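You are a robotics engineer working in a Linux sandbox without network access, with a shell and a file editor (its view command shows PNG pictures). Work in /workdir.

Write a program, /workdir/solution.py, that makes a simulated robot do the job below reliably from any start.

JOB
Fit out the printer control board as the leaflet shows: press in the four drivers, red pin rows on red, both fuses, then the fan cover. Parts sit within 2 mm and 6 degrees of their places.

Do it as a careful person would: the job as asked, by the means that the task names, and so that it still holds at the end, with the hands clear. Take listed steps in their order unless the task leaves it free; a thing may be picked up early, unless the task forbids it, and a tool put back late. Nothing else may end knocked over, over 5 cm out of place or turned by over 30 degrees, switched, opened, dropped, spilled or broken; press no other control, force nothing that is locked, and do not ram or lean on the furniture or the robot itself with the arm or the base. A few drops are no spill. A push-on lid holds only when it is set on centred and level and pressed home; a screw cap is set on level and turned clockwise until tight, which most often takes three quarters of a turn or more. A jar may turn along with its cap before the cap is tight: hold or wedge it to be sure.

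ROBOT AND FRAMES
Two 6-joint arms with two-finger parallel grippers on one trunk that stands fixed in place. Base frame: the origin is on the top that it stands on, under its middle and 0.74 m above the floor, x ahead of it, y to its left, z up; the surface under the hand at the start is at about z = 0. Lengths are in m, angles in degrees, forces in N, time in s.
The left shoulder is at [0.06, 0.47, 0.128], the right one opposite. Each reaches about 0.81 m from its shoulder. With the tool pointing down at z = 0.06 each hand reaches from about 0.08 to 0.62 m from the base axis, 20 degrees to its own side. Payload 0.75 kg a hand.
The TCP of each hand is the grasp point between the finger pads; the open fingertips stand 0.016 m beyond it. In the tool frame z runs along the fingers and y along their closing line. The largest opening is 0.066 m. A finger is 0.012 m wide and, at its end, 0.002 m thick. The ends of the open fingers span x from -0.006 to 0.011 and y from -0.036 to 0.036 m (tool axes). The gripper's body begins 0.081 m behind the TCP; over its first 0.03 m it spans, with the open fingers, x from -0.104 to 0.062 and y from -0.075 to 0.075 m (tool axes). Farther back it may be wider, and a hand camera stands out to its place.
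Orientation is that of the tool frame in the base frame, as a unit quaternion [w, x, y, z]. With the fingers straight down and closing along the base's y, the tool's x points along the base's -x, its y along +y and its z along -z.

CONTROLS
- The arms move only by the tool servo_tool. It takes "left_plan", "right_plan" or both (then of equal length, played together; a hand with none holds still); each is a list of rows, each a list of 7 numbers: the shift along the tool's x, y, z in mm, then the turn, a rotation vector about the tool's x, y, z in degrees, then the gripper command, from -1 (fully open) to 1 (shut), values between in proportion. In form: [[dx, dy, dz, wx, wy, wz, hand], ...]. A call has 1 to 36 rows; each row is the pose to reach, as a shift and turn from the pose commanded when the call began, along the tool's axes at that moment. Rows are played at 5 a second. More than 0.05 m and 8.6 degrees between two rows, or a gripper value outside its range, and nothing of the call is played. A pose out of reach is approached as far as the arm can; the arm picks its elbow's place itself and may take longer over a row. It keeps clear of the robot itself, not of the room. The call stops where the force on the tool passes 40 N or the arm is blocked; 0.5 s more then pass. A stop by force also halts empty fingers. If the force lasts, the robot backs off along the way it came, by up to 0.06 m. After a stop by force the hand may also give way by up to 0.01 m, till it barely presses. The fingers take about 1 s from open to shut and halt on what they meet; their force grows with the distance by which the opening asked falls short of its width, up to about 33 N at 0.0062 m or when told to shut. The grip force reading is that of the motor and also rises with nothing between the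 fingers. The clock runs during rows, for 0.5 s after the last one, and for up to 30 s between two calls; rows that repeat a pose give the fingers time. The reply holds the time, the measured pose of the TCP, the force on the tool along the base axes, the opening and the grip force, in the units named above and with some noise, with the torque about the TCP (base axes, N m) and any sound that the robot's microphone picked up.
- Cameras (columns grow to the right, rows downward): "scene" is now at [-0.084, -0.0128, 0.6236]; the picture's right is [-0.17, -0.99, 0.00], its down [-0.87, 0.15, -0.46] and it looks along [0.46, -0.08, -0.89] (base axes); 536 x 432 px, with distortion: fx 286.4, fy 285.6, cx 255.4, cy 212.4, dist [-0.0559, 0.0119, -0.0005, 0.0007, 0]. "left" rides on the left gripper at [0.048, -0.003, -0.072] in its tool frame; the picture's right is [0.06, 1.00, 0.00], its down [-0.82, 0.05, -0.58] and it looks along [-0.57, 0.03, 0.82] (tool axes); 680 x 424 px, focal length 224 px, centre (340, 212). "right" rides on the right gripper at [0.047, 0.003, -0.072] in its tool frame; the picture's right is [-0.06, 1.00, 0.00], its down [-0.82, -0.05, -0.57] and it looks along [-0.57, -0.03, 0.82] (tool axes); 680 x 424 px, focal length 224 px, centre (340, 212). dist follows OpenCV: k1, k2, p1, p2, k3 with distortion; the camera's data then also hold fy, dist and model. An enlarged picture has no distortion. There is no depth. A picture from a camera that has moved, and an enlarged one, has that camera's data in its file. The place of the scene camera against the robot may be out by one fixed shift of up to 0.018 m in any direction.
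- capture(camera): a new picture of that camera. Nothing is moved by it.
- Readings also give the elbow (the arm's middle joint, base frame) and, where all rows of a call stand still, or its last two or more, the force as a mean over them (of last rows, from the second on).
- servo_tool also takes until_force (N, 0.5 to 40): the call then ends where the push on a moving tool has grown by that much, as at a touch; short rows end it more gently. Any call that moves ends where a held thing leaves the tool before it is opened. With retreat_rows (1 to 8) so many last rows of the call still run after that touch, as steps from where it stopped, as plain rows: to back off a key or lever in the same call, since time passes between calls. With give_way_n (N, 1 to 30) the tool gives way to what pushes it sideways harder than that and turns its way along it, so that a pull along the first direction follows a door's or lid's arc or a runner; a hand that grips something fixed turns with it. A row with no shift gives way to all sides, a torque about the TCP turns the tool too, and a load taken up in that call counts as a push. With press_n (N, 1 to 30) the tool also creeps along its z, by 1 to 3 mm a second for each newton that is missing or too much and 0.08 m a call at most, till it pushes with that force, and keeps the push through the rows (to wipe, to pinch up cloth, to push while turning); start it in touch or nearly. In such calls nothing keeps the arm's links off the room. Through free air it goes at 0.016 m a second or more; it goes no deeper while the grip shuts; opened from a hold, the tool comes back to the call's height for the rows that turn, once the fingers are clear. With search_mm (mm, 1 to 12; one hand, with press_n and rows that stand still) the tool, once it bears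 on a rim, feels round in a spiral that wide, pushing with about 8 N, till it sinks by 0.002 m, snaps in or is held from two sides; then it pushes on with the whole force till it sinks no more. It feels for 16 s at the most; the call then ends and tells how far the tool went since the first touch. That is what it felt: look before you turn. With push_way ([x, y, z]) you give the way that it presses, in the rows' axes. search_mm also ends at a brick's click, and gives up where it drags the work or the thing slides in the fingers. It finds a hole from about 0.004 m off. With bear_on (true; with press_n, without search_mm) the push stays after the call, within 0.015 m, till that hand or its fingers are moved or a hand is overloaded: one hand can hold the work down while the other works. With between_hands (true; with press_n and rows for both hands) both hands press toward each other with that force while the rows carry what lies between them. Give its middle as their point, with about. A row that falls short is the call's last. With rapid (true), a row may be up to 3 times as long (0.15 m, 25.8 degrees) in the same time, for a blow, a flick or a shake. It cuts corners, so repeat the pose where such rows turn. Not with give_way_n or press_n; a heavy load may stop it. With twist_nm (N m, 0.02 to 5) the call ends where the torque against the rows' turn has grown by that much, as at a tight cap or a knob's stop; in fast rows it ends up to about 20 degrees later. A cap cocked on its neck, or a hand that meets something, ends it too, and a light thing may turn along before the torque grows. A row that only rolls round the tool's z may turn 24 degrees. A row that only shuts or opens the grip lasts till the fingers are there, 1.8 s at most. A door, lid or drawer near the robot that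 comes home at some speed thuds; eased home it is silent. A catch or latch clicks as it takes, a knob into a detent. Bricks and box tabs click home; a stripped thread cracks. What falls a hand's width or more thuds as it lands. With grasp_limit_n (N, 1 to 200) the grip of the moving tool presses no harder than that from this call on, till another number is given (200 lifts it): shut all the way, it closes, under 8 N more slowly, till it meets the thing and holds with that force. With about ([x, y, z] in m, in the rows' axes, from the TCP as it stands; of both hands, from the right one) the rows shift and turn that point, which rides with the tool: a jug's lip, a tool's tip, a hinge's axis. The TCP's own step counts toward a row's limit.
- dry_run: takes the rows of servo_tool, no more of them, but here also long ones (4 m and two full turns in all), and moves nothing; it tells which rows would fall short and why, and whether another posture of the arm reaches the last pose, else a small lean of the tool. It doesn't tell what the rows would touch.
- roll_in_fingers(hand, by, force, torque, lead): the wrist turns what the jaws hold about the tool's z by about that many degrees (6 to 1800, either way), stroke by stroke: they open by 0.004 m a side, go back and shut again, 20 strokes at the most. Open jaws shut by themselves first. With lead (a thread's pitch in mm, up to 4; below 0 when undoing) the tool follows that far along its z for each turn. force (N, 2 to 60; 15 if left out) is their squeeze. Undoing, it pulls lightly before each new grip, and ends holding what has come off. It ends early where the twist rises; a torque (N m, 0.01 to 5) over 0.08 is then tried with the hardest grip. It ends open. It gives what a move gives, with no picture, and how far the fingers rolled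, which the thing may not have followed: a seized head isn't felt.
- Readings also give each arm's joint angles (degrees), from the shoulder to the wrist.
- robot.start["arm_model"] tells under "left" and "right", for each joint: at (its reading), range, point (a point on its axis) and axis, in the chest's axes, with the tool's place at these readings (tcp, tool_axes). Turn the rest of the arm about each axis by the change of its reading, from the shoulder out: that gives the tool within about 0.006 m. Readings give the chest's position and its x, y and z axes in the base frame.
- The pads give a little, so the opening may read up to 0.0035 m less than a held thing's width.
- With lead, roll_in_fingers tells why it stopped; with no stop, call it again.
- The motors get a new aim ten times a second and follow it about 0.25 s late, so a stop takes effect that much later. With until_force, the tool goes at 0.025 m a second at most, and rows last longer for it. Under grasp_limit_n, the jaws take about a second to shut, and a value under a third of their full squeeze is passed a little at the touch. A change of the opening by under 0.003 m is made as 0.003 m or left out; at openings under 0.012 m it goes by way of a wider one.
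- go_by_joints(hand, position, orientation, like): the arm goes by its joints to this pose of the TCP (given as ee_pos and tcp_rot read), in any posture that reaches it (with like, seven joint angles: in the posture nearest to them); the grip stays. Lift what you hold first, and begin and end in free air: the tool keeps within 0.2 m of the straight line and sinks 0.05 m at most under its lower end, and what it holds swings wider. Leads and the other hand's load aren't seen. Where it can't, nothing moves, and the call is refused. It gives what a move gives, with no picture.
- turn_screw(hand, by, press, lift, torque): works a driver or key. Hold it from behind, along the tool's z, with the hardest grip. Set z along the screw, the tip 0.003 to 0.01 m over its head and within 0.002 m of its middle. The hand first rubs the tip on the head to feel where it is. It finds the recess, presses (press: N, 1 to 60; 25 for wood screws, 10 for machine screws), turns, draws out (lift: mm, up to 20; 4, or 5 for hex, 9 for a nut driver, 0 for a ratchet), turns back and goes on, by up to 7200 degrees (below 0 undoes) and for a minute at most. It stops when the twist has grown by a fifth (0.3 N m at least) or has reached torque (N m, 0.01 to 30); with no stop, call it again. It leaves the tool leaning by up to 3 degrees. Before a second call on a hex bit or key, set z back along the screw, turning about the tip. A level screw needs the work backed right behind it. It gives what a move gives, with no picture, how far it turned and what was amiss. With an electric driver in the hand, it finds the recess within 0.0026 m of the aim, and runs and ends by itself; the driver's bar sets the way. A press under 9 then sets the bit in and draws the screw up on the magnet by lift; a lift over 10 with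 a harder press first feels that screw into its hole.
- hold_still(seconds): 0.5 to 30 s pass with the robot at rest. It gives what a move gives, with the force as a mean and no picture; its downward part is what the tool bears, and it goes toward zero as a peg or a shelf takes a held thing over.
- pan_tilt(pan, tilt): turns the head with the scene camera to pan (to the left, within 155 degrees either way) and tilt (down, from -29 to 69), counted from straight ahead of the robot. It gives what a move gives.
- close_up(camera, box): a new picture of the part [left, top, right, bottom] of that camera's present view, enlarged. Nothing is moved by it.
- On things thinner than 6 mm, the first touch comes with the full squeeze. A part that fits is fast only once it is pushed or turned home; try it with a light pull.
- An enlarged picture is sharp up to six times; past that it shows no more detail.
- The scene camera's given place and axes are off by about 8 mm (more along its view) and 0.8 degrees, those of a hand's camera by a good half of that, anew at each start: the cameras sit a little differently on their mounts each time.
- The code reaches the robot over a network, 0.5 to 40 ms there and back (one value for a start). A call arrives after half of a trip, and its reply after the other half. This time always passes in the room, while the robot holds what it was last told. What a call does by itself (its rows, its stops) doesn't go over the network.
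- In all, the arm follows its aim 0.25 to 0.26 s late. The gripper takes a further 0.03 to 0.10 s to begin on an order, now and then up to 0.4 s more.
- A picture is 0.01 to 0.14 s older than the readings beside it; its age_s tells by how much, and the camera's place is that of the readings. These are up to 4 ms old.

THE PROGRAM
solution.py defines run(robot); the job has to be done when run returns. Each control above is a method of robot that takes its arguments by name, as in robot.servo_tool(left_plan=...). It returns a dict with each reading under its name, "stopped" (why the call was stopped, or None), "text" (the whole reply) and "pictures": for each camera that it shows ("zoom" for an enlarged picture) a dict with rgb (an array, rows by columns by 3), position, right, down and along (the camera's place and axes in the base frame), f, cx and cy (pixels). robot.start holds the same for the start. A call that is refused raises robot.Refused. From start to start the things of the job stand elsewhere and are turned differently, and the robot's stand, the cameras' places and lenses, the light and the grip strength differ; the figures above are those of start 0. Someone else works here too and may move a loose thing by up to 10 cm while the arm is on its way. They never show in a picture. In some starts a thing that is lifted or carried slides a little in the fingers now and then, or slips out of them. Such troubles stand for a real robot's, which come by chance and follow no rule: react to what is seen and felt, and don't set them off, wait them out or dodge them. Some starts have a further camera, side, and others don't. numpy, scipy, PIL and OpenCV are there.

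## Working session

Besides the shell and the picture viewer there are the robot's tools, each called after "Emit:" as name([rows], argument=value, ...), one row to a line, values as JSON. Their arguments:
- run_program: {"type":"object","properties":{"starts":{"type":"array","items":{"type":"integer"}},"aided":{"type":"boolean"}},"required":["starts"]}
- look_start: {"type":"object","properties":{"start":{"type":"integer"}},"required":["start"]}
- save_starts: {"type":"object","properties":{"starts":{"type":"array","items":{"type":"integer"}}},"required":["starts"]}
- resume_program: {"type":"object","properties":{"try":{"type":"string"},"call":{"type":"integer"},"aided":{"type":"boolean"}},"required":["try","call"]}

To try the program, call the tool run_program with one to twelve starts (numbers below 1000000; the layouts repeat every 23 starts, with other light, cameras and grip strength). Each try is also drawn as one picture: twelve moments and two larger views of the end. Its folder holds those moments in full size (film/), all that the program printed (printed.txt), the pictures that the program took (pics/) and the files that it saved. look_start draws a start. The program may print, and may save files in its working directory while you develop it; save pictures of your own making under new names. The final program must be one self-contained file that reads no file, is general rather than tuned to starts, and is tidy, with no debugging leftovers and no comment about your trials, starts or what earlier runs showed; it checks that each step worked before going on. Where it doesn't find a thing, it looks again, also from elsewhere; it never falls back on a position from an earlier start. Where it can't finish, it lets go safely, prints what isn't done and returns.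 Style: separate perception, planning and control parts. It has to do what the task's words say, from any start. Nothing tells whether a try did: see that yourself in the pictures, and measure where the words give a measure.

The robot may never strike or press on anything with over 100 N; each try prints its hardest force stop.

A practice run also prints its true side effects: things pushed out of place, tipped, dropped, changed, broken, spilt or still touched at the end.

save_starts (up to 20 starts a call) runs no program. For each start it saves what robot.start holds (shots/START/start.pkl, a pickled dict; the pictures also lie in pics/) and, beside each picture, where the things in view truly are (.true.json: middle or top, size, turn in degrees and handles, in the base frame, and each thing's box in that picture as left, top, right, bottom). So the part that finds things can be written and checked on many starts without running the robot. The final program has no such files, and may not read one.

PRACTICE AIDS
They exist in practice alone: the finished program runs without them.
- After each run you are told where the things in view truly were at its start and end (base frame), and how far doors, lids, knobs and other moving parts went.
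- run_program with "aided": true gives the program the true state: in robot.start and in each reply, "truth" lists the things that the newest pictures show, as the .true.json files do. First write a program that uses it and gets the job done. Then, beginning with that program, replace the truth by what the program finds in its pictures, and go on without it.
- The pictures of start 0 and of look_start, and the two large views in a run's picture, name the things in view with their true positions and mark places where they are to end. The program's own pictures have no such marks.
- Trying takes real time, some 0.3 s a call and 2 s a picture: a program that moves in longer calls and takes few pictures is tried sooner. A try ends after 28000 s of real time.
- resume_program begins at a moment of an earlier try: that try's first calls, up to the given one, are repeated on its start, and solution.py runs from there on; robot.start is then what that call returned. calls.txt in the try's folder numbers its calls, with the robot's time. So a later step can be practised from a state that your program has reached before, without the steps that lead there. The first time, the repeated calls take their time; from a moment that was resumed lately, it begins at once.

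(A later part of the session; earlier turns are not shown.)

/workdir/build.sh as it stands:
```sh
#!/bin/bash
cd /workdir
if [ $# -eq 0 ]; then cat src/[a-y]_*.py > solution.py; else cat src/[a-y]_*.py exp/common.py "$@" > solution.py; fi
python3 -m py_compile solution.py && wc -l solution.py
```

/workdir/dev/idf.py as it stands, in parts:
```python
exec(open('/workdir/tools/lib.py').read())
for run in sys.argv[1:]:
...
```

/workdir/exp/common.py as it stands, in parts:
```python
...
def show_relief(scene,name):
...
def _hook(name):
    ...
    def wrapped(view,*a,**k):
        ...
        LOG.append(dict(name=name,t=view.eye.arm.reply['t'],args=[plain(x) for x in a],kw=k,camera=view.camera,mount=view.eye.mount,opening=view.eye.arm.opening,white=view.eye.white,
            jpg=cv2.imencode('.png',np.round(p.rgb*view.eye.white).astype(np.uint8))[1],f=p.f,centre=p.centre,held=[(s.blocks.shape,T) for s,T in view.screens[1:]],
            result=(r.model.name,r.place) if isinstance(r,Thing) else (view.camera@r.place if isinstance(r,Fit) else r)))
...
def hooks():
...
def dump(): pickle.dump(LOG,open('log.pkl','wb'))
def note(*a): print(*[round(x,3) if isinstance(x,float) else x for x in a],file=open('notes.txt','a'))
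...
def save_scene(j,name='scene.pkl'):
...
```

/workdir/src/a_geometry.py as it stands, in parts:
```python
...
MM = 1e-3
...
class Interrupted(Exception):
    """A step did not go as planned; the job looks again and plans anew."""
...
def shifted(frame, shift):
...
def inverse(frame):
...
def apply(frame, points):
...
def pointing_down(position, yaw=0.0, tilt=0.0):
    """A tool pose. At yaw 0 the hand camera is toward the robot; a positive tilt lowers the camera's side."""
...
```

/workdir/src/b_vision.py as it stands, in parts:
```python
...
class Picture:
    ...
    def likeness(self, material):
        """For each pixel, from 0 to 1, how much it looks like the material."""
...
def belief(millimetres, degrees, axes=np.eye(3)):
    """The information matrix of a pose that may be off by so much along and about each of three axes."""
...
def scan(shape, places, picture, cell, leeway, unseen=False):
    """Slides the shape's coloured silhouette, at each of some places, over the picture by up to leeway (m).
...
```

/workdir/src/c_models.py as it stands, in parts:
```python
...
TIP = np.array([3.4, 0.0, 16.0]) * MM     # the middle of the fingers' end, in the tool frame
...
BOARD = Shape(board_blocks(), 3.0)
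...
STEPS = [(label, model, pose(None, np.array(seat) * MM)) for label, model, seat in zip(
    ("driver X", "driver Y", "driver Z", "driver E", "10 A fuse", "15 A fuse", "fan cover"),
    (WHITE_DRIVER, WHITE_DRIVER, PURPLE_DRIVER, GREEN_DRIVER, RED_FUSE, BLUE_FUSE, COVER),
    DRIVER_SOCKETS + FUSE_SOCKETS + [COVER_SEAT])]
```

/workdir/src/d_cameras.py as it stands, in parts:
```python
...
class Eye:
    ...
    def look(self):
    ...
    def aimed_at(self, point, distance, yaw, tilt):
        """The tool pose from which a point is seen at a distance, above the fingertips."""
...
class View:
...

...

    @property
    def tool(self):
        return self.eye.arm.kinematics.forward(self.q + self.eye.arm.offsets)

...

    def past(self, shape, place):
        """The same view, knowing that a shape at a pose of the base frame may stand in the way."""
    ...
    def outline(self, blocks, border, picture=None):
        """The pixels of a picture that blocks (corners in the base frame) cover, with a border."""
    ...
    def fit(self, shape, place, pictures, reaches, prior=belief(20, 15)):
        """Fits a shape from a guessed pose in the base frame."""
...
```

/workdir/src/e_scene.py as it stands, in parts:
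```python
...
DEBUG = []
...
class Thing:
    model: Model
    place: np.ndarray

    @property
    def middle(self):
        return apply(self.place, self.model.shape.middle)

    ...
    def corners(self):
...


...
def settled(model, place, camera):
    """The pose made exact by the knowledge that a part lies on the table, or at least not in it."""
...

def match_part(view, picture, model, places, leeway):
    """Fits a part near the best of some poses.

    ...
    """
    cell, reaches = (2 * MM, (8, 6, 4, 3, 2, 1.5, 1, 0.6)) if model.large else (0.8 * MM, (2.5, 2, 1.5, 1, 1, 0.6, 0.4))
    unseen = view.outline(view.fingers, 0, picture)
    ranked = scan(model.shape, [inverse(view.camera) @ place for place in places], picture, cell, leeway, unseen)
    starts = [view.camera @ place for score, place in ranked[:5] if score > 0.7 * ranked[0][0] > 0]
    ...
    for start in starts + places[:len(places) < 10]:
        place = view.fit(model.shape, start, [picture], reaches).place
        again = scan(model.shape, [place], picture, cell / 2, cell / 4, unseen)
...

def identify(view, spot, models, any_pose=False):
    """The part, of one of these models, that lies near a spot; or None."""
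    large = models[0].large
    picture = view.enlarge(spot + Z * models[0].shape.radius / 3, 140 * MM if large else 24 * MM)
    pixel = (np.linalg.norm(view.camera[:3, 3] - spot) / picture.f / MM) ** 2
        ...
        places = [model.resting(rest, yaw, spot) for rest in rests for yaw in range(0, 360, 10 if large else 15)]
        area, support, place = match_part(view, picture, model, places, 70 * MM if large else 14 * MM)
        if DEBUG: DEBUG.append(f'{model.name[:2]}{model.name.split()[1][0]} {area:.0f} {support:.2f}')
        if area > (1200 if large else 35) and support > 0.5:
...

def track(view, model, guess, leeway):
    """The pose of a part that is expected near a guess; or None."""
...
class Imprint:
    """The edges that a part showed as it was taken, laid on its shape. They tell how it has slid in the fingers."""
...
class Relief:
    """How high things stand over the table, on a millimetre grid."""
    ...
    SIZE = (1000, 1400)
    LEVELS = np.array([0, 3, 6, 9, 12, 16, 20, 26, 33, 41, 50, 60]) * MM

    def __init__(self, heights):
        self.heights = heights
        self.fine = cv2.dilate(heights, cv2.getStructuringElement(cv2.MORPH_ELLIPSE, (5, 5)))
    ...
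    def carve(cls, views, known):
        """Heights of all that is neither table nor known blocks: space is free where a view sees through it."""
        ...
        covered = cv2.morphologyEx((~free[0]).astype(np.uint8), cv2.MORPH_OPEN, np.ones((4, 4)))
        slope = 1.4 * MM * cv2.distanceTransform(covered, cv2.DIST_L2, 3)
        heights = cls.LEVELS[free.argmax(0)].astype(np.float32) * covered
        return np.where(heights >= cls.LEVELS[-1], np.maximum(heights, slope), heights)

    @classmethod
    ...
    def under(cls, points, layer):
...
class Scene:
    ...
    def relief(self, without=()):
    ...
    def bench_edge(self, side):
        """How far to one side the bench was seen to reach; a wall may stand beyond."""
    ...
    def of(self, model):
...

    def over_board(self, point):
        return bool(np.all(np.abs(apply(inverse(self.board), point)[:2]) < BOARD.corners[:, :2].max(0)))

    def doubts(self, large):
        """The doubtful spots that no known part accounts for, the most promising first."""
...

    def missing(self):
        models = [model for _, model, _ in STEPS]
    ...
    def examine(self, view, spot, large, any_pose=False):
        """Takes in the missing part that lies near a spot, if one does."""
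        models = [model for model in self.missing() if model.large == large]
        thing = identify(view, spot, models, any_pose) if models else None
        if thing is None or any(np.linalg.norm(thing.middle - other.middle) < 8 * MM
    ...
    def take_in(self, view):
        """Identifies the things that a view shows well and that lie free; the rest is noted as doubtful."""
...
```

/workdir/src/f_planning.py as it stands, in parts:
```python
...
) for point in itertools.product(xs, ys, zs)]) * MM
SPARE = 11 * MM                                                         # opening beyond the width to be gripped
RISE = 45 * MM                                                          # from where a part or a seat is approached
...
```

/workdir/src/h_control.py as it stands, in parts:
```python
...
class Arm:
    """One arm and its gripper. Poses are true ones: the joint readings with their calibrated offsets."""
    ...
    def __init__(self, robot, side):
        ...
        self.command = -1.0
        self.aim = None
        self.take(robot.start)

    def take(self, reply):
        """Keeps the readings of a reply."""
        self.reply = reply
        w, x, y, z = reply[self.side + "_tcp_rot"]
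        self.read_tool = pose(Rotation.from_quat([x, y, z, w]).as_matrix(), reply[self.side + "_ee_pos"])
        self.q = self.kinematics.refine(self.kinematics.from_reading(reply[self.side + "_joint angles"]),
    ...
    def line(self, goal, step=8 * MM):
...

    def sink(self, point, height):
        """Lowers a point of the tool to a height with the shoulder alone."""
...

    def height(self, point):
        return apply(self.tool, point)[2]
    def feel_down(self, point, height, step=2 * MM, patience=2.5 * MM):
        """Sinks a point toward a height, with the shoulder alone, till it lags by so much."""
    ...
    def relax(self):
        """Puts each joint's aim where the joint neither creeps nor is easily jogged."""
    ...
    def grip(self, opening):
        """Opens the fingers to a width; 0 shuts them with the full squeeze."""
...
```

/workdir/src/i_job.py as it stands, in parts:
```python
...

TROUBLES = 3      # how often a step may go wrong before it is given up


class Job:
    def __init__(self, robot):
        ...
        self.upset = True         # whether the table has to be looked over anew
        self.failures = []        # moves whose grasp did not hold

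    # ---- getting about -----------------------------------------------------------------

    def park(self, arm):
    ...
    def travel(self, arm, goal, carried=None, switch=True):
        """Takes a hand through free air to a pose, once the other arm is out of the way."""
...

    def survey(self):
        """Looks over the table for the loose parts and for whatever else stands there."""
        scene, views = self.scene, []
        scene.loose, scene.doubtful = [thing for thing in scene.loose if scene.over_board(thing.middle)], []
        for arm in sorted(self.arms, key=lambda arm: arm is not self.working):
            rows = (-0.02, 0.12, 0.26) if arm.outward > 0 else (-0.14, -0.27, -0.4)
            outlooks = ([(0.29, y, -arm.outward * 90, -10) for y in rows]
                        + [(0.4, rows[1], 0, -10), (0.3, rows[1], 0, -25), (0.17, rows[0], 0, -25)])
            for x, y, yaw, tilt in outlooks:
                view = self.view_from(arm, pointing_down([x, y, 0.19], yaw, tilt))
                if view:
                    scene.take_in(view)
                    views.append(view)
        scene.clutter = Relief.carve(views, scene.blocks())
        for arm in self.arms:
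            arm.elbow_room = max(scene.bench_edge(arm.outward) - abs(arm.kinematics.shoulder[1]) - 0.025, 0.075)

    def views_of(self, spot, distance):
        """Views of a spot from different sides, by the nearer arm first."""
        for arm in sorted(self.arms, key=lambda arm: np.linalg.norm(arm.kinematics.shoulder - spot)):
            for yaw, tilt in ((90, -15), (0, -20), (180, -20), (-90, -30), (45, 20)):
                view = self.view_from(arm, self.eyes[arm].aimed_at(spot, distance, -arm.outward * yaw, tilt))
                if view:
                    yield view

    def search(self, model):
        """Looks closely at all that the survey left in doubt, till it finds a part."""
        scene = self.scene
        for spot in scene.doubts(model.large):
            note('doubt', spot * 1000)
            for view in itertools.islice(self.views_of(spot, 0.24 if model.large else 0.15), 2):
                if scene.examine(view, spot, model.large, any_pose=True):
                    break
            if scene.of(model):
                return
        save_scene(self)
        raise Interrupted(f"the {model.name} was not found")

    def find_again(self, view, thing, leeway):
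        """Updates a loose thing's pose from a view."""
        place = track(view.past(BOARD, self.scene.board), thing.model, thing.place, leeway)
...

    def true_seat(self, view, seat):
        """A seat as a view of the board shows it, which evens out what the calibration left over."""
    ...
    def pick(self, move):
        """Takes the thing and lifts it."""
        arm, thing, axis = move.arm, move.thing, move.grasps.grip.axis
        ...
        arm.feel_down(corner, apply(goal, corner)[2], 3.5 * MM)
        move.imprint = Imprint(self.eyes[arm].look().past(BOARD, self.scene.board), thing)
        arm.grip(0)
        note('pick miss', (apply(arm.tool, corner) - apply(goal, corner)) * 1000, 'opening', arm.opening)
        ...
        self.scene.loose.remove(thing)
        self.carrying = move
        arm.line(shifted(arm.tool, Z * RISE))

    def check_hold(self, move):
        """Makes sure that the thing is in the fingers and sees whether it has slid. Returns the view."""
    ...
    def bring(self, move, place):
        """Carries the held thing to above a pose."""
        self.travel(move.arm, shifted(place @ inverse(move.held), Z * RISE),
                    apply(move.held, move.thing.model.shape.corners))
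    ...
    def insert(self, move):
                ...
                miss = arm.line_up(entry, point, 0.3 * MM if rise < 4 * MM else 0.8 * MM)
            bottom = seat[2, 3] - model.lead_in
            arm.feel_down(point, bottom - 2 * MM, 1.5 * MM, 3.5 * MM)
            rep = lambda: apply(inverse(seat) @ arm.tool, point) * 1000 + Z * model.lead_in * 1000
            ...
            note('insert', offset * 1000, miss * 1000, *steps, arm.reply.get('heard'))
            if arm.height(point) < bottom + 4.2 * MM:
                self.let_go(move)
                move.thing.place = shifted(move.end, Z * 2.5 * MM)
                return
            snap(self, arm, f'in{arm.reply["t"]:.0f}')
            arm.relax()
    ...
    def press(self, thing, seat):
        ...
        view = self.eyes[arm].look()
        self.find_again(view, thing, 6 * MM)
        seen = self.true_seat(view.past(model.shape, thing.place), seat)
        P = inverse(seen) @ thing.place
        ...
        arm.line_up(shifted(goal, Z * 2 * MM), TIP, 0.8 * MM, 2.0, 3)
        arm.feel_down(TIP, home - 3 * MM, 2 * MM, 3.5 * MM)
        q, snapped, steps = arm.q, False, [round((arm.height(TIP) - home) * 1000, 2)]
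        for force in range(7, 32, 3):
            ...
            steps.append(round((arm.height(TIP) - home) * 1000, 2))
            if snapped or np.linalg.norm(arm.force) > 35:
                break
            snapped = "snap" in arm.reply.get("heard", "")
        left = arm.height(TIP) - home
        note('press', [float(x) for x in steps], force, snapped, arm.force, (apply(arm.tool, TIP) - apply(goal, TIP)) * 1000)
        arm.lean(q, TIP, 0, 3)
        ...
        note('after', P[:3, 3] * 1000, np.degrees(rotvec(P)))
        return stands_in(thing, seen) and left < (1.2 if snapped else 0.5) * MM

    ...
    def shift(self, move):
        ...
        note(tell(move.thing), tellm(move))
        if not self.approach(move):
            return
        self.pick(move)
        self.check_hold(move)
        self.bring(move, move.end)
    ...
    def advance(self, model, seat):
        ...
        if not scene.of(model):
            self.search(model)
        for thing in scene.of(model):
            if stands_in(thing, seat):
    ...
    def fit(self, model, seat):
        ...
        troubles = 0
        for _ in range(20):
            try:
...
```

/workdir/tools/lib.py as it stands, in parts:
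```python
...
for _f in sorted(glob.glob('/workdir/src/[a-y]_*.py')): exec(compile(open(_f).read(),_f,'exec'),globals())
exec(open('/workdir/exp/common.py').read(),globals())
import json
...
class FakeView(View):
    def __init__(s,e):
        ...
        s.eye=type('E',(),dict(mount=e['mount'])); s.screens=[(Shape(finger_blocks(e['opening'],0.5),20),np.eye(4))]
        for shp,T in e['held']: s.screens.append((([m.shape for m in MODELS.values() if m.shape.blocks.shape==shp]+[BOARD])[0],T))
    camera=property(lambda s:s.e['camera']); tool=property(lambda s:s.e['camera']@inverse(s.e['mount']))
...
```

View /workdir/v/a.png

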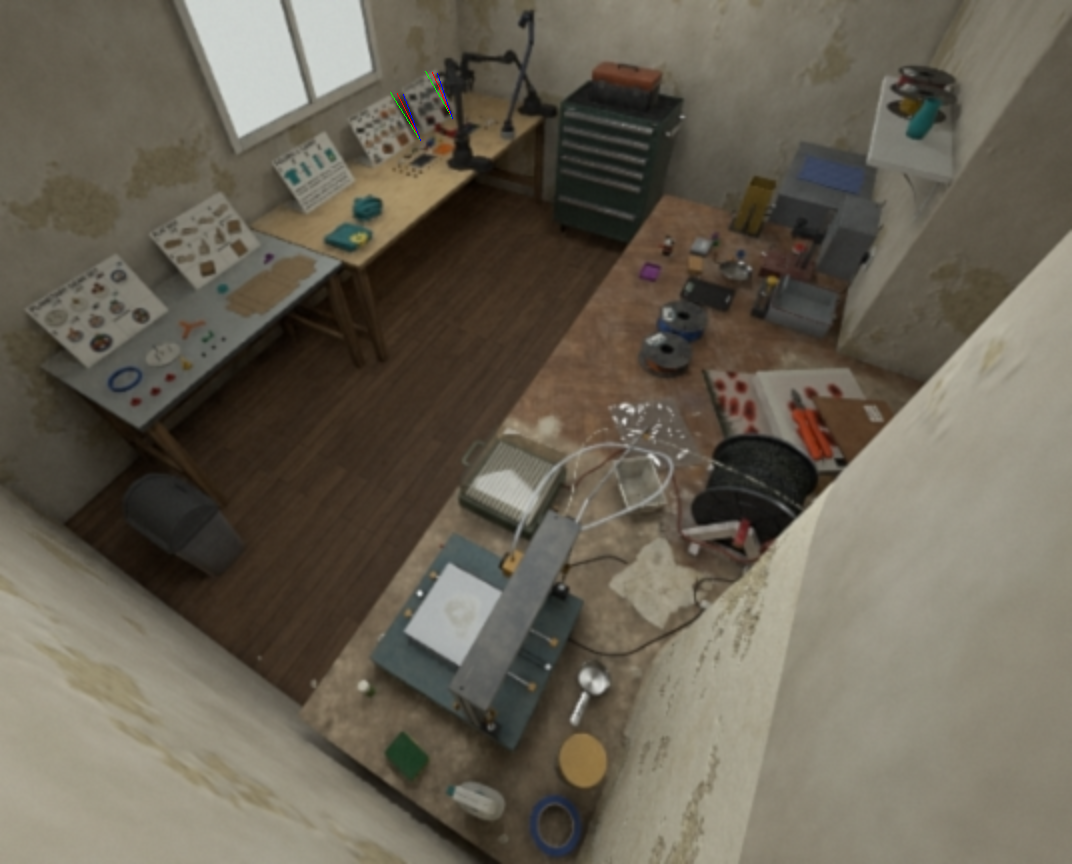

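```bash
cd /workdir; python3 - <<'E'
import json,cv2,numpy as np
s=22
d=json.load(open(f'shots/{s}/pics/000_scene.json')); t=[t for t in json.load(open(f'shots/{s}/pics/000_scene.true.json'))['things'] if 'leaflet' in t['name']][0]
im=cv2.resize(cv2.imread(f'shots/{s}/pics/000_scene.png'),None,fx=2,fy=2)
R=np.array([d['right'],d['down'],d['along']]); a=np.radians(t['yaw']); ex=np.array([np.cos(a),np.sin(a),0]); ey=np.array([-np.sin(a),np.cos(a),0])
def pr(p):
    c=R@(p-np.array(d['position'])); u=c[:2]/c[2]; r2=u@u; k=d.get('dist',[0,0]); u=u*(1+k[0]*r2+k[1]*r2*r2); return tuple(int(v) for v in 2*(u*d['f']+[d['cx'],d['cy']]))
c=np.array(t['centre'])*[1,1,0]
for run,col in ((0.193,(0,255,0)),(0.134,(0,0,255))):
    for s_ in (-1,1):
        p0=c+s_*0.21*ex-0.0965*ey; cv2.line(im,pr(p0),pr(p0+run*ey+[0,0,0.265]),col,1)
cv2.imwrite('v/a.png',im[100:480,180:680])
exec(open('tools/lib.py').read())
sc,arms=load_scene('034'); show_relief(sc,'v/b.png')
h=sc.relief().heights[200:1000,150:1400][::-1,::-1]
b=cv2.applyColorMap(np.clip(h*1000,0,255).astype(np.uint8),cv2.COLORMAP_TURBO); b[h==0]=0
a=cv2.imread('v/a.png'); b=cv2.resize(b,None,fx=.55,fy=.55)
cv2.imwrite('v/a.png',mont([a,b],2))
E
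```

```text
(no output)
```

View /workdir/v/a.png

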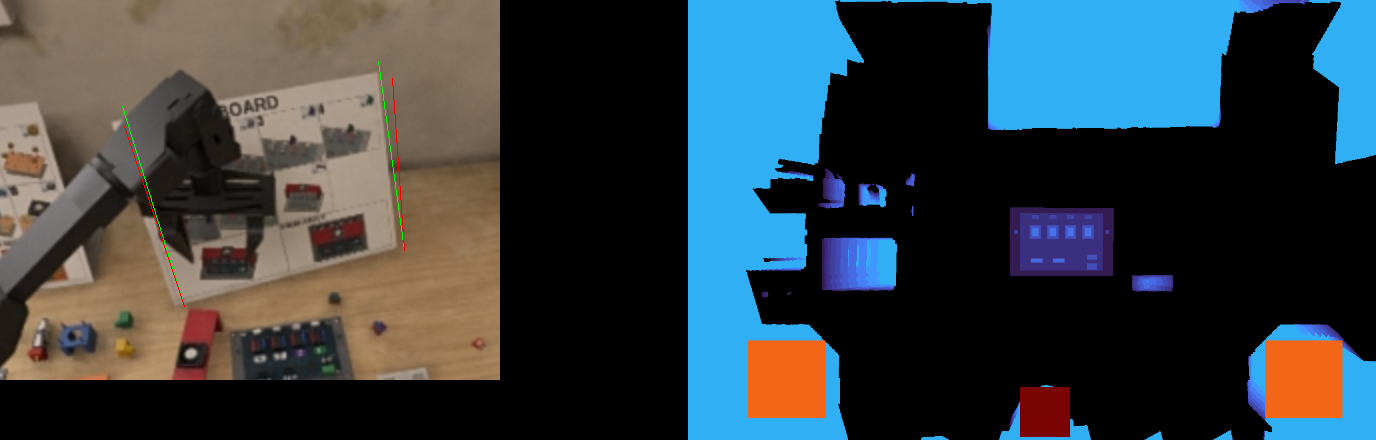

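```bash
cd /workdir; cat > /tmp/e1.py <<'E'
exec(open('/workdir/tools/ed.py').read())
f='src/e_scene.py'
sub(f,'''        slope = 1.4 * MM * cv2.distanceTransform(covered, cv2.DIST_L2, 3)
        heights = cls.LEVELS[free.argmax(0)].astype(np.float32) * covered
        return np.where(heights >= cls.LEVELS[-1], np.maximum(heights, slope), heights)
''','''        heights = cls.LEVELS[free.argmax(0)] * covered
        tall, run = heights == cls.LEVELS[-1], cv2.distanceTransform(covered, cv2.DIST_L2, 3)
        back = slice(int((cls.BACK - cls.ORIGIN[0]) / MM), None)
        tall[back] = np.maximum.accumulate(ndimage.binary_opening(tall[back], np.ones((9, 9))))
        run[back] = np.maximum(run[back], np.cumsum(tall[back], axis=0))
        return np.where(tall, np.clip(cls.SLOPE * run * MM, cls.LEVELS[-1], 0.28), heights).astype(np.float32)
''')
sub(f,'''    LEVELS = np.array([0, 3, 6, 9, 12, 16, 20, 26, 33, 41, 50, 60]) * MM
''','''    LEVELS = np.array([0, 3, 6, 9, 12, 16, 20, 26, 33, 41, 50, 60]) * MM
    SLOPE = 1.45      # what is taller than the top level is taken to rise like a leaflet on its stand,
    BACK = 0.46       # and beyond this x to go on rising to the back of the bench
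''')
sub(f,'''def match_part(view, picture, model, places, leeway):''','''def match_part(view, picture, model, places, leeway, prior=belief(20, 15)):''')
sub(f,'''    unseen = view.outline(view.fingers, 0, picture)
    ranked = scan(model.shape''','''    unseen = view.accounted(picture)
    ranked = scan(model.shape''')
sub(f,'''view.fit(model.shape, start, [picture], reaches).place''','''view.fit(model.shape, start, [picture], reaches, prior).place''')
sub(f,'''def track(view, model, guess, leeway):''','''def track(view, model, guess, leeway, prior):''')
sub(f,'''match_part(view, picture, model, places, leeway)
    return place''','''match_part(view, picture, model, places, leeway, prior)
    return place''')
sub(f,'''    picture = view.enlarge(spot + Z * models[0].shape.radius / 3, 140 * MM if large else 24 * MM)''',
'''    picture = view.enlarge(spot + Z * models[0].shape.radius / 3, 140 * MM if large else 28 * MM)''')
sub(f,'''70 * MM if large else 14 * MM)
        if DEBUG''','''70 * MM if large else 16 * MM)
        if DEBUG''')
cut(f,'''    def doubts(self, large):''','''    def missing(self):''','''    def screened(self, view):
        """A view that knows of the board and of what is seated on it."""
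        for shape, place in [(BOARD, self.board)] + [(thing.model.shape, thing.place) for thing in self.seated]:
            view = view.past(shape, place)
        return view

    def doubts(self, large):
        """The doubtful spots of the table that no known part accounts for, the most promising first."""
        groups = []
        for spot, _, table in (entry for entry in self.doubtful if entry[1] == large):
            near = [group for group in groups if np.linalg.norm(group[0] - spot) < (50 if large else 14) * MM]
            if near:
                near[0][1] += table
            elif all(np.linalg.norm(thing.corners - spot, axis=1).min() > 10 * MM for thing in self.loose):
                groups.append([spot, table])
        return [spot for spot, _ in sorted(groups, key=lambda group: -group[1])
                if spot[0] < Relief.BACK or Relief.under(spot, self.clutter) <= Relief.LEVELS[-1] + MM]

    def board_spots(self, large):
        """Spots that cover the board, at the heights where a fallen part comes to rest."""
        grid = [(0, 0, 22)] if large else itertools.product((-45, -15, 15, 45), (-75, -45, -15, 15, 45, 75), [12])
        return list(apply(self.board, np.array(list(grid)) * MM))

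''')
sub(f,'''identify(view, spot, models, any_pose) if models''','''identify(self.screened(view), spot, models, any_pose) if models''')

f='src/d_cameras.py'
sub(f,'''    @property
    def fingers(self):''','''    def accounted(self, picture):
        """The pixels of a picture that show the fingers, or the screens' colours where these belong."""
        mask = self.outline(self.fingers, 0, picture)
        for shape, place in self.screens[1:]:
            for colour in set(shape.materials) - {"dark", "metal"}:
                blocks = apply(self.tool @ place, shape.blocks[np.array(shape.materials) == colour])
                mask |= self.outline(blocks, 3, picture) & (picture.likeness(colour) > 0.5)
        return mask

    @property
    def fingers(self):''')

f='src/f_planning.py'
sub(f,'SPARE = 11 * MM','SPARE = 13 * MM')

f='src/i_job.py'
sub(f,'TROUBLES = 3 ','TROUBLES = 6 ')
cut(f,'''    def survey(self):''','''    def true_seat(''','''    def survey(self):
        """Looks over the table for the loose parts and for whatever else stands there."""
        scene, views = self.scene, []
        scene.loose, scene.doubtful = [], []
        for arm in sorted(self.arms, key=lambda arm: arm is not self.working):
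            rows = (-0.02, 0.12, 0.26) if arm.outward > 0 else (-0.14, -0.27, -0.4)
            outlooks = ([(0.29, y, -arm.outward * 90, -10) for y in rows]
                        + [(0.4, rows[1], 0, -10), (0.3, rows[1], 0, -25), (0.17, rows[0], 0, -25)])
            for x, y, yaw, tilt in outlooks:
                view = self.view_from(arm, pointing_down([x, y, 0.19], yaw, tilt))
                if view:
                    scene.take_in(view)
                    views.append(view)
        scene.clutter = Relief.carve(views, scene.blocks())
        for arm in self.arms:
            arm.elbow_room = max(scene.bench_edge(arm.outward) - abs(arm.kinematics.shoulder[1]) - 0.025, 0.075)
        if scene.missing():
            for large in (True, False):
                self.search(large)
            scene.clutter = Relief.carve(views, scene.blocks())

    def views_of(self, spot, distance, count):
        """Views of a spot from different sides, by the nearer arm first; each survey begins on another side."""
        sides = np.roll([(90, -15), (0, -20), (180, -20), (-90, -30), (45, 20)], -self.misses, axis=0)
        arms = sorted(self.arms, key=lambda arm: np.linalg.norm(arm.kinematics.shoulder - spot))
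        views = (self.view_from(arm, self.eyes[arm].aimed_at(spot, distance, -arm.outward * yaw, tilt))
                 for arm in arms for yaw, tilt in sides)
        return itertools.islice(filter(None, views), count)

    def search(self, large):
        """Looks closely at the board and at all that the survey left in doubt, till no part of a size is missing."""
        scene = self.scene
        sites = [[spot] for spot in scene.doubts(large)]
        sites.insert(0 if scene.over_board(self.last_site, 30 * MM) else 2, scene.board_spots(large))
        for spots in sites:
            note('doubt', np.mean(spots, axis=0) * 1000)
            views = self.views_of(np.mean(spots, axis=0), 0.24 if large else 0.15 if len(spots) == 1 else 0.18, 2)
            while any(model.large == large for model in scene.missing()) and (view := next(views, None)):
                nearest = sorted(spots, key=lambda spot: np.linalg.norm(spot - self.last_site))
                if any([scene.examine(view, spot, large, any_pose=True) for spot in nearest]):
                    break

    def find_again(self, view, thing, leeway, prior=belief(20, 15)):
        """Updates a loose thing's pose from a view."""
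        self.last_site = thing.middle
        place = track(self.scene.screened(view), thing.model, thing.place, leeway, prior)
        if place is None:
            raise Interrupted(f"the {thing.model.name} is not where it was")
        thing.place = settled(thing.model, place, view.camera)

''')
sub(f,'''        self.failures = []        # moves whose grasp did not hold
''','''        self.failures = []        # moves whose grasp did not hold
        self.misses = 0           # how often a part that was needed has not been found
        self.last_site = 0 * Z    # where a part was last worked on
''')
sub(f,'''        """Takes the thing and lifts it."""''','''        """Takes the thing and lifts it. Returns whether the fingers got round it."""''')
sub(f,'''        move.imprint = Imprint(self.eyes[arm].look().past(BOARD, self.scene.board), thing)
''','''        miss = apply(inverse(goal) @ arm.tool, corner) - corner
        if np.linalg.norm(miss[::2]) > 2.7 * MM:
            note('PICK STALLED', miss * 1000)
            self.failures.append(move)
            arm.relax()
            arm.line(shifted(arm.tool, Z * RISE), 5 * MM)
            arm.grip(arm.WIDEST)
            return False
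        move.imprint = Imprint(self.scene.screened(self.eyes[arm].look()), thing)
''')
sub(f,'''        self.carrying = move
        arm.line(shifted(arm.tool, Z * RISE))
''','''        self.carrying = move
        arm.line(shifted(arm.tool, Z * RISE))
        return True
''')
sub(f,'''        if not self.approach(move):
            return
        self.pick(move)
''','''        if not (self.approach(move) and self.pick(move)):
            return
''')
sub(f,'''        self.travel(move.arm, shifted(place @ inverse(move.held), Z * RISE),''','''        self.last_site = place[:3, 3]
        self.travel(move.arm, shifted(place @ inverse(move.held), Z * RISE),''')
sub(f,'''            if arm.height(point) < bottom + 4.2 * MM:
                self.let_go(move)
                move.thing.place = shifted(move.end, Z * 2.5 * MM)
''','''            if arm.height(point) < bottom + 4.2 * MM:
                move.thing.snapped = arm.snaps > snaps
                self.let_go(move)
                move.thing.place = shifted(move.end, Z * (0 if move.thing.snapped else 2 * MM))
''')
sub(f,'''            bottom = seat[2, 3] - model.lead_in
''','''            bottom, snaps = seat[2, 3] - model.lead_in, arm.snaps
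''')
sub(f,'''        self.find_again(view, thing, 6 * MM)
        seen =''','''        self.find_again(view, thing, 4 * MM, UPRIGHT)
        seen =''')
sub(f,'''        self.find_again(view, thing, 6 * MM)
        P =''','''        self.find_again(view, thing, 4 * MM, UPRIGHT)
        P =''')
sub(f,'''        arm.feel_down(TIP, home - 3 * MM, 2 * MM, 3.5 * MM)
        q, snapped, steps = arm.q, False, [''','''        snaps = arm.snaps
        arm.feel_down(TIP, home - 3 * MM, 2 * MM, 3.5 * MM)
        q, steps = arm.q, [''')
sub(f,'''            if snapped or np.linalg.norm(arm.force) > 35:
                break
            snapped = "snap" in arm.reply.get("heard", "")
''','''            done, thing.snapped = thing.snapped, thing.snapped or arm.snaps > snaps
            if done or np.linalg.norm(arm.force) > 35:
                break
''')
sub(f,'''force, snapped, arm.force''','''force, thing.snapped, arm.force''')
sub(f,'''(1.2 if snapped else 0.5)''','''(1.2 if thing.snapped else 0.5)''')
sub(f,'''        self.carrying = move
''','''        self.carrying, thing.snapped = move, False
''')
sub(f,'''            self.search(model)
        for thing in scene.of(model):''','''            self.misses += 1
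            save_scene(self)
            raise Interrupted(f"the {model.name} was not found")
        for thing in scene.of(model):''')
sub(f,'range(20)','range(30)')
sub(f,'''before it is given up
''','''before it is given up
UPRIGHT = belief(2, 2.5)      # how far off a part may be that has been put into its seat
''')
f='src/e_scene.py'
sub(f,'''    place: np.ndarray

    @property
    def middle''','''    place: np.ndarray
    snapped: bool = False     # whether it was heard to go home

    @property
    def middle''')
sub(f,'''    def over_board(self, point):
        return bool(np.all(np.abs(apply(inverse(self.board), point)[:2]) < BOARD.corners[:, :2].max(0)))''','''    def over_board(self, point, margin):
        return bool(np.all(np.abs(apply(inverse(self.board), point)[:2]) < BOARD.corners[:, :2].max(0) + margin))''')
f='src/h_control.py'
cut(f,'    def sink(self','    def height(self','')
sub(f,'''        self.aim = None
        self.take(robot.start)''','''        self.aim = None
        self.snaps = 0                # how often a part was heard to snap home
        self.take(robot.start)''')
sub(f,'''        self.reply = reply
''','''        self.reply = reply
        self.snaps += "snap" in (reply.get("heard") or "")
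''')
E
cat tools/ed.py; python3 /tmp/e1.py && cat > exp/full.py <<'E'
_run=run
MOVES=[]
_servo=Arm.servo
def _logged(self,rows):
    r=_servo(self,rows); MOVES.append((self.reply['t'],self.side,len(rows),self.q.copy(),None if self.aim is None else self.aim.copy(),self.force.copy(),self.opening,self.tool[:3,3].copy(),self.reply.get('heard'),r)); return r
Arm.servo=_logged
def run(robot):
    hooks()
    try: _run(robot)
    finally: dump(); pickle.dump(MOVES,open('moves.pkl','wb'))
E
python3 - <<'E'
exec(open('/workdir/tools/ed.py').read())
sub('/workdir/tools/lib.py',"in MODELS.values() if m.shape.blocks.shape==shp]","in MODELS.values() if m.name==shp or m.shape.blocks.shape==shp]")
sub('/workdir/exp/common.py',"held=[(s.blocks.shape,T) for s,T","held=[(([m.name for _,m,_ in STEPS if m.shape is s]+['board'])[0],T) for s,T")
E
./build.sh exp/full.py; python3 --version
```

```text
def sub(f,a,b):
    f='/workdir/'+f; s=open(f).read(); assert s.count(a)==1,(f,a,s.count(a)); open(f,'w').write(s.replace(a,b))
def cut(f,a,b,new):
    f='/workdir/'+f; s=open(f).read(); i=s.index(a); j=s.index(b,i) if b else len(s); open(f,'w').write(s[:i]+new+s[j:])
2023 solution.py
Python 3.13.15Traceback (most recent call last):
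  File "<stdin>", line 2, in <module>
  File "<string>", line 2, in sub
FileNotFoundError: [Errno 2] No such file or directory: '/workdir//workdir/tools/lib.py'
```

```bash
cd /workdir; python3 - <<'E'
exec(open('/workdir/tools/ed.py').read())
sub('tools/lib.py',"in MODELS.values() if m.shape.blocks.shape==shp]","in MODELS.values() if m.name==shp or m.shape.blocks.shape==shp]")
sub('exp/common.py',"held=[(s.blocks.shape,T) for s,T","held=[(([m.name for _,m,_ in STEPS if m.shape is s]+['board'])[0],T) for s,T")
E
./build.sh exp/full.py
cat > tools/brief.py <<'E'
import sys,glob,re
for run in sys.argv[1:]:
    for d in sorted(glob.glob(f'/workdir/runs/{run}*')):
        try: L=open(d+'/notes.txt').read().splitlines()
        except: print(d,'no notes'); continue
        picks=sum(l.startswith('pick miss') for l in L); ins=[l for l in L if l.startswith('insert')]
        done=[l for l in L if l.startswith('DONE')]
        print('==',d.split('/')[-1],'picks',picks,'inserts',len(ins),'presses',sum(l.startswith('press') for l in L),'done',len(done),done[-1].split()[-1] if done else '', 'doubts',sum(l.startswith('doubt') for l in L))
        for i,l in enumerate(L):
            if l.startswith('TROUBLE') or l.startswith('PICK'):
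                j=max([k for k in range(i) if ' cost ' in L[k] or L[k].startswith('DONE')] or [0])
                print('  ',i+1,l.replace('; the commanded pose is now the measured one','')[:130],'|',L[j][:90],'|',L[i-1][:12])
            elif l.startswith('survey [\''): print('  ',i+1,l[:l.index(']')+1])
E
python3 tools/brief.py 034
```

```text
2023 solution.py
== 034_start0 picks 17 inserts 6 presses 6 done 6 928.0 doubts 11
   64 TROUBLE 447.9 the right arm stopped: stopped in row 2 (right hand): the held thing left the tool | puD(328,-171,7.5;70,105) right grip0 tilt -37->54 to puD(120,-150,12.3;40,14) cost 2.42 | pick miss [1
   162 TROUBLE 993.6 the right arm stopped: stopped in row 6 (right hand): the held thing left the tool | faC(121,-151,29.0;40,0) right grip1 tilt 12->12 to SEAT cost 1.10 | pick miss [ 
   169 TROUBLE 1064.0 the right arm stopped: stopped in row 25 (right hand): the held thing left the tool | faC(121,-151,29.0;-146,0) right grip1 tilt 12->12 to SEAT cost 1.10 | held 0.039 0
   170 survey ['fan cover']
   177 TROUBLE 1230.3 the fan cover was not found | faC(121,-151,29.0;-146,0) right grip1 tilt 12->12 to SEAT cost 1.10 | doubt [567.7
   178 survey ['fan cover']
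   184 TROUBLE 1383.2 the fan cover was not found | faC(121,-151,29.0;-146,0) right grip1 tilt 12->12 to SEAT cost 1.10 | doubt [ 575.
```

Emit:
run_program(starts=[1,2,3,4,5,6])

```text
start 1: the program ran to its end; ended at 812 s after 759 calls; force stops 0; side effects: none; picture: runs/035_start1/film.png
truly, at the start (base frame, m): white motor driver middle [0.17, -0.349, 0.008], turned -122.0 degrees; white motor driver middle [0.457, -0.218, 0.008], turned -30.0 degrees; purple motor driver middle [0.35, -0.257, 0.008], turned 174.0 degrees; green motor driver middle [0.461, -0.033, 0.008], turned -70.0 degrees; red blade fuse middle [0.334, -0.126, 0.007], turned -28.0 degrees; blue blade fuse middle [0.416, -0.034, 0.002], turned -81.0 degrees; fan cover middle [0.376, 0.127, 0.024], turned -9.0 degrees; fuse holder middle [0.235, -0.198, 0.006], turned -90.0 degrees; yellow air duct middle [0.364, 0.231, 0.011], turned -90.0 degrees; green air duct middle [0.42, 0.241, 0.011], turned -90.0 degrees; control board leaflet middle [0.61, -0.036, 0.133], turned -94.0 degrees; fan shroud middle [0.39, 0.31, 0.023], turned -90.0 degrees; carriage front plate middle [0.27, 0.325, 0.014], turned -90.0 degrees; hot end middle [0.403, 0.375, 0.011], turned -90.0 degrees
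truly, at the end (base frame, m): white motor driver middle [0.17, -0.349, 0.008], turned -122.0 degrees; white motor driver middle [0.328, 0.018, 0.025], turned -90.0 degrees; purple motor driver middle [0.35, -0.257, 0.008], turned 174.0 degrees; green motor driver middle [0.461, -0.033, 0.008], turned -70.0 degrees; red blade fuse middle [0.334, -0.126, 0.007], turned -28.0 degrees; blue blade fuse middle [0.416, -0.034, 0.002], turned -81.0 degrees; fan cover middle [0.376, 0.127, 0.024], turned -9.0 degrees; wheel spacer middle [0.217, 0.449, 0.005], turned 90.0 degrees; carriage front plate middle [0.27, 0.325, 0.014], turned -90.0 degrees; wheel spacer middle [0.217, 0.493, 0.005], turned 90.0 degrees; carriage back plate middle [0.31, 0.515, 0.027], turned -90.0 degrees; hot end middle [0.403, 0.375, 0.011], turned -90.0 degrees; wheel spacer middle [0.217, 0.537, 0.005], turned 90.0 degrees; hot end clamp middle [0.425, 0.44, 0.013], turned -90.0 degrees; fan shroud middle [0.39, 0.31, 0.023], turned -90.0 degrees; wheel spacer middle [0.217, 0.581, 0.005], turned 90.0 degrees
Looking again: the white driver cannot be reached
Looking again: the white driver cannot be reached
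Looking again: the white driver cannot be reached
Looking again: the white driver cannot be reached
Looking again: the white driver cannot be reached
Looking again: the white driver cannot be reached
Looking again: the white driver cannot be reached
Not done: driver Y, driver Z, driver E, 10 A fuse, 15 A fuse, fan cover

start 2: the program ran to its end; ended at 690 s after 511 calls; force stops 0; side effects: none; picture: runs/035_start2/film.png
truly, at the start (base frame, m): white motor driver middle [0.451, -0.282, 0.008], turned -46.0 degrees; white motor driver middle [0.116, -0.171, 0.008], turned 47.0 degrees; purple motor driver middle [0.112, -0.004, 0.008], turned 103.0 degrees; green motor driver middle [0.245, -0.317, 0.008], turned 65.0 degrees; red blade fuse middle [0.314, -0.186, 0.002], turned 126.0 degrees; blue blade fuse middle [0.462, -0.047, 0.002], turned -180.0 degrees; fan cover middle [0.419, 0.094, 0.024], turned 117.0 degrees; yellow air duct middle [0.364, 0.231, 0.011], turned -90.0 degrees; fuse holder middle [0.235, -0.198, 0.006], turned -90.0 degrees; green air duct middle [0.42, 0.241, 0.011], turned -90.0 degrees; control board leaflet middle [0.614, 0.029, 0.133], turned -91.0 degrees; fan shroud middle [0.39, 0.31, 0.023], turned -90.0 degrees; carriage front plate middle [0.27, 0.325, 0.014], turned -90.0 degrees; hot end middle [0.403, 0.375, 0.011], turned -90.0 degrees; hot end clamp middle [0.425, 0.44, 0.013], turned -90.0 degrees
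truly, at the end (base frame, m): white motor driver middle [0.328, 0.018, 0.025], turned -90.0 degrees; white motor driver middle [0.328, -0.014, 0.025], turned -91.0 degrees; purple motor driver middle [0.112, -0.004, 0.008], turned 103.0 degrees; green motor driver middle [0.245, -0.317, 0.008], turned 65.0 degrees; red blade fuse middle [0.314, -0.186, 0.002], turned 126.0 degrees; blue blade fuse middle [0.462, -0.047, 0.002], turned -180.0 degrees; fan cover middle [0.419, 0.094, 0.024], turned 117.0 degrees; wheel spacer middle [0.217, 0.449, 0.005], turned 90.0 degrees; carriage front plate middle [0.27, 0.325, 0.014], turned -90.0 degrees; wheel spacer middle [0.217, 0.493, 0.005], turned 90.0 degrees; carriage back plate middle [0.31, 0.515, 0.027], turned -90.0 degrees; hot end middle [0.403, 0.375, 0.011], turned -90.0 degrees; wheel spacer middle [0.217, 0.537, 0.005], turned 90.0 degrees; hot end clamp middle [0.425, 0.44, 0.013], turned -90.0 degrees; fan shroud middle [0.39, 0.31, 0.023], turned -90.0 degrees; wheel spacer middle [0.217, 0.581, 0.005], turned 90.0 degrees
Looking again: the purple driver cannot be reached
Looking again: the purple driver cannot be reached
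Looking again: the purple driver cannot be reached
Looking again: the purple driver cannot be reached
Looking again: the purple driver cannot be reached
Looking again: the purple driver cannot be reached
Looking again: the purple driver cannot be reached
Not done: driver Z, driver E, 10 A fuse, 15 A fuse, fan cover

start 3: the program ran to its end; ended at 1323 s after 1113 calls; force stops 0; side effects: none; picture: runs/035_start3/film.png
truly, at the start (base frame, m): white motor driver middle [0.223, -0.111, 0.008], turned 71.0 degrees; white motor driver middle [0.36, -0.209, 0.008], turned 7.0 degrees; purple motor driver middle [0.398, -0.023, 0.008], turned -105.0 degrees; green motor driver middle [0.221, -0.276, 0.008], turned -83.0 degrees; red blade fuse middle [0.427, -0.147, 0.002], turned -61.0 degrees; blue blade fuse middle [0.148, -0.136, 0.002], turned 0.0 degrees; fan cover middle [0.206, 0.16, 0.024], turned 20.0 degrees; yellow air duct middle [0.364, 0.231, 0.011], turned -90.0 degrees; fuse holder middle [0.235, -0.198, 0.006], turned -90.0 degrees; green air duct middle [0.42, 0.241, 0.011], turned -90.0 degrees; control board leaflet middle [0.574, -0.142, 0.133], turned -82.0 degrees; fan shroud middle [0.39, 0.31, 0.023], turned -90.0 degrees; carriage front plate middle [0.27, 0.325, 0.014], turned -90.0 degrees; hot end middle [0.403, 0.375, 0.011], turned -90.0 degrees; hot end clamp middle [0.425, 0.44, 0.013], turned -90.0 degrees; wheel spacer middle [0.217, 0.449, 0.005], turned 90.0 degrees
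truly, at the end (base frame, m): white motor driver middle [0.328, 0.018, 0.025], turned -90.0 degrees; white motor driver middle [0.328, -0.014, 0.025], turned -91.0 degrees; purple motor driver middle [0.328, -0.046, 0.025], turned -90.0 degrees; green motor driver middle [0.328, -0.078, 0.025], turned -90.0 degrees; red blade fuse middle [0.276, 0.015, 0.023], turned 89.0 degrees; blue blade fuse middle [0.275, -0.025, 0.024], turned 88.0 degrees; fan cover middle [0.206, 0.16, 0.024], turned 20.0 degrees; wheel spacer middle [0.217, 0.449, 0.005], turned 90.0 degrees; wheel spacer middle [0.217, 0.493, 0.005], turned 90.0 degrees; carriage front plate middle [0.27, 0.325, 0.014], turned -90.0 degrees; carriage back plate middle [0.31, 0.515, 0.027], turned -90.0 degrees; wheel spacer middle [0.217, 0.537, 0.005], turned 90.0 degrees; hot end middle [0.403, 0.375, 0.011], turned -90.0 degrees; hot end clamp middle [0.425, 0.44, 0.013], turned -90.0 degrees; fan shroud middle [0.39, 0.31, 0.023], turned -90.0 degrees; wheel spacer middle [0.217, 0.581, 0.005], turned 90.0 degrees
Looking again: the blue fuse is not where it was
Looking again: the blue fuse was not found
Looking again: no free way
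Looking again: no free way
Looking again: no free way
Looking again: no free way
Looking again: no free way
Not done: 15 A fuse, fan cover

start 4: the program ran to its end; ended at 1595 s after 1151 calls; force stops 0; side effects: none; picture: runs/035_start4/film.png
truly, at the start (base frame, m): white motor driver middle [0.186, -0.239, 0.008], turned 58.0 degrees; white motor driver middle [0.409, -0.21, 0.008], turned -5.0 degrees; purple motor driver middle [0.427, 0.118, 0.008], turned -91.0 degrees; green motor driver middle [0.226, 0.019, 0.008], turned -131.0 degrees; red blade fuse middle [0.196, -0.049, 0.002], turned 132.0 degrees; blue blade fuse middle [0.377, 0.071, 0.006], turned 4.0 degrees; fan cover middle [0.186, 0.186, 0.024], turned 75.0 degrees; fuse holder middle [0.235, -0.148, 0.006], turned -90.0 degrees; yellow air duct middle [0.364, 0.281, 0.011], turned -90.0 degrees; green air duct middle [0.42, 0.291, 0.011], turned -90.0 degrees; fan shroud middle [0.39, 0.36, 0.023], turned -90.0 degrees; carriage front plate middle [0.27, 0.375, 0.014], turned -90.0 degrees; control board leaflet middle [0.598, 0.057, 0.133], turned -94.0 degrees; hot end middle [0.403, 0.425, 0.011], turned -90.0 degrees; hot end clamp middle [0.425, 0.49, 0.013], turned -90.0 degrees; wheel spacer middle [0.217, 0.499, 0.005], turned 90.0 degrees
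truly, at the end (base frame, m): white motor driver middle [0.328, 0.068, 0.025], turned -90.0 degrees; white motor driver middle [0.328, 0.036, 0.025], turned -90.0 degrees; purple motor driver middle [0.328, 0.004, 0.025], turned -90.0 degrees; green motor driver middle [0.328, -0.028, 0.025], turned -90.0 degrees; red blade fuse middle [0.276, 0.065, 0.023], turned -94.0 degrees; blue blade fuse middle [0.131, -0.073, 0.002], turned 152.0 degrees; fan cover middle [0.122, 0.251, 0.024], turned 73.0 degrees; carriage front plate middle [0.27, 0.375, 0.014], turned -90.0 degrees; wheel spacer middle [0.217, 0.499, 0.005], turned 90.0 degrees; fan shroud middle [0.39, 0.36, 0.023], turned -90.0 degrees; hot end middle [0.403, 0.425, 0.011], turned -90.0 degrees; wheel spacer middle [0.217, 0.543, 0.005], turned 90.0 degrees; carriage back plate middle [0.31, 0.565, 0.027], turned -90.0 degrees; yellow air duct middle [0.364, 0.281, 0.011], turned -90.0 degrees; hot end clamp middle [0.425, 0.49, 0.013], turned -90.0 degrees; wheel spacer middle [0.217, 0.587, 0.005], turned 90.0 degrees
Looking again: the left arm stopped: stopped in row 6 (left hand): the held thing left the tool; the commanded pose is now the measured one
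Looking again: the blue fuse is not in the fingers
Looking again: the blue fuse is not in the fingers
Looking again: the blue fuse is not in the fingers
Looking again: the blue fuse is not in the fingers
Looking again: the blue fuse is not in the fingers
Looking again: the blue fuse is not in the fingers
Looking again: the blue fuse is not in the fingers
Not done: 15 A fuse, fan cover

start 5: the program ran to its end; ended at 879 s after 710 calls; force stops 0; side effects: none; picture: runs/035_start5/film.png
truly, at the start (base frame, m): white motor driver middle [0.324, -0.235, 0.008], turned 152.0 degrees; white motor driver middle [0.396, -0.139, 0.008], turned 142.0 degrees; purple motor driver middle [0.162, 0.047, 0.008], turned -117.0 degrees; green motor driver middle [0.229, -0.022, 0.008], turned 49.0 degrees; red blade fuse middle [0.061, -0.13, 0.002], turned 177.0 degrees; blue blade fuse middle [0.389, -0.299, 0.002], turned 4.0 degrees; fan cover middle [0.411, 0.067, 0.024], turned 130.0 degrees; yellow air duct middle [0.364, 0.231, 0.011], turned -90.0 degrees; fuse holder middle [0.235, -0.198, 0.006], turned -90.0 degrees; green air duct middle [0.42, 0.241, 0.011], turned -90.0 degrees; control board leaflet middle [0.61, 0.004, 0.133], turned -91.0 degrees; fan shroud middle [0.39, 0.31, 0.023], turned -90.0 degrees; carriage front plate middle [0.27, 0.325, 0.014], turned -90.0 degrees; hot end middle [0.403, 0.375, 0.011], turned -90.0 degrees
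truly, at the end (base frame, m): white motor driver middle [0.328, 0.018, 0.025], turned -90.0 degrees; white motor driver middle [0.328, -0.014, 0.025], turned -90.0 degrees; purple motor driver middle [0.328, -0.046, 0.025], turned -90.0 degrees; green motor driver middle [0.328, -0.078, 0.025], turned -90.0 degrees; red blade fuse middle [0.105, -0.219, 0.002], turned -131.0 degrees; blue blade fuse middle [0.389, -0.299, 0.002], turned 4.0 degrees; fan cover middle [0.411, 0.067, 0.024], turned 130.0 degrees; wheel spacer middle [0.217, 0.449, 0.005], turned 90.0 degrees; wheel spacer middle [0.217, 0.493, 0.005], turned 90.0 degrees; carriage front plate middle [0.27, 0.325, 0.014], turned -90.0 degrees; carriage back plate middle [0.31, 0.515, 0.027], turned -90.0 degrees; wheel spacer middle [0.217, 0.537, 0.005], turned 90.0 degrees; hot end middle [0.403, 0.375, 0.011], turned -90.0 degrees; hot end clamp middle [0.425, 0.44, 0.013], turned -90.0 degrees; fan shroud middle [0.39, 0.31, 0.023], turned -90.0 degrees; wheel spacer middle [0.217, 0.581, 0.005], turned 90.0 degrees
Looking again: the white driver is not where it was
Looking again: no free way
Looking again: no free way
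Looking again: no free way
Looking again: no free way
Looking again: no free way
Looking again: no free way
Looking again: no free way
Not done: 10 A fuse, 15 A fuse, fan cover

start 6: the program ran to its end; ended at 1672 s after 1543 calls; force stops 0; side effects: none; picture: runs/035_start6/film.png
truly, at the start (base frame, m): white motor driver middle [0.317, -0.173, 0.008], turned -134.0 degrees; white motor driver middle [0.395, -0.279, 0.008], turned -34.0 degrees; purple motor driver middle [0.187, -0.107, 0.008], turned -50.0 degrees; green motor driver middle [0.382, -0.198, 0.008], turned 88.0 degrees; red blade fuse middle [0.141, -0.193, 0.002], turned -176.0 degrees; blue blade fuse middle [0.309, 0.115, 0.002], turned 35.0 degrees; fan cover middle [0.192, 0.118, 0.024], turned -173.0 degrees; fuse holder middle [0.235, -0.198, 0.006], turned -90.0 degrees; yellow air duct middle [0.364, 0.231, 0.011], turned -90.0 degrees; control board leaflet middle [0.582, -0.043, 0.133], turned -93.0 degrees; green air duct middle [0.42, 0.241, 0.011], turned -90.0 degrees; fan shroud middle [0.39, 0.31, 0.023], turned -90.0 degrees; carriage front plate middle [0.27, 0.325, 0.014], turned -90.0 degrees; hot end middle [0.403, 0.375, 0.011], turned -90.0 degrees
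truly, at the end (base frame, m): white motor driver middle [0.328, -0.014, 0.025], turned -90.0 degrees; white motor driver middle [0.328, 0.018, 0.025], turned -91.0 degrees; purple motor driver middle [0.328, -0.046, 0.025], turned -90.0 degrees; green motor driver middle [0.328, -0.078, 0.025], turned -90.0 degrees; red blade fuse middle [0.276, 0.015, 0.023], turned 89.0 degrees; blue blade fuse middle [0.275, -0.025, 0.024], turned 89.0 degrees; fan cover middle [0.192, 0.118, 0.024], turned -173.0 degrees; wheel spacer middle [0.217, 0.449, 0.005], turned 90.0 degrees; wheel spacer middle [0.217, 0.493, 0.005], turned 90.0 degrees; carriage front plate middle [0.27, 0.325, 0.014], turned -90.0 degrees; carriage back plate middle [0.31, 0.515, 0.027], turned -90.0 degrees; wheel spacer middle [0.217, 0.537, 0.005], turned 90.0 degrees; hot end middle [0.403, 0.375, 0.011], turned -90.0 degrees; hot end clamp middle [0.425, 0.44, 0.013], turned -90.0 degrees; fan shroud middle [0.39, 0.31, 0.023], turned -90.0 degrees; wheel spacer middle [0.217, 0.581, 0.005], turned 90.0 degrees
Looking again: the red fuse is not where it was
Looking again: the blue fuse is not where it was
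Looking again: the blue fuse was not found
Looking again: the blue fuse was not found
Looking again: the blue fuse is not where it was
Looking again: the blue fuse was not found
Looking again: the blue fuse was not found
Looking again: the blue fuse was not found
Not done: 15 A fuse, fan cover
```

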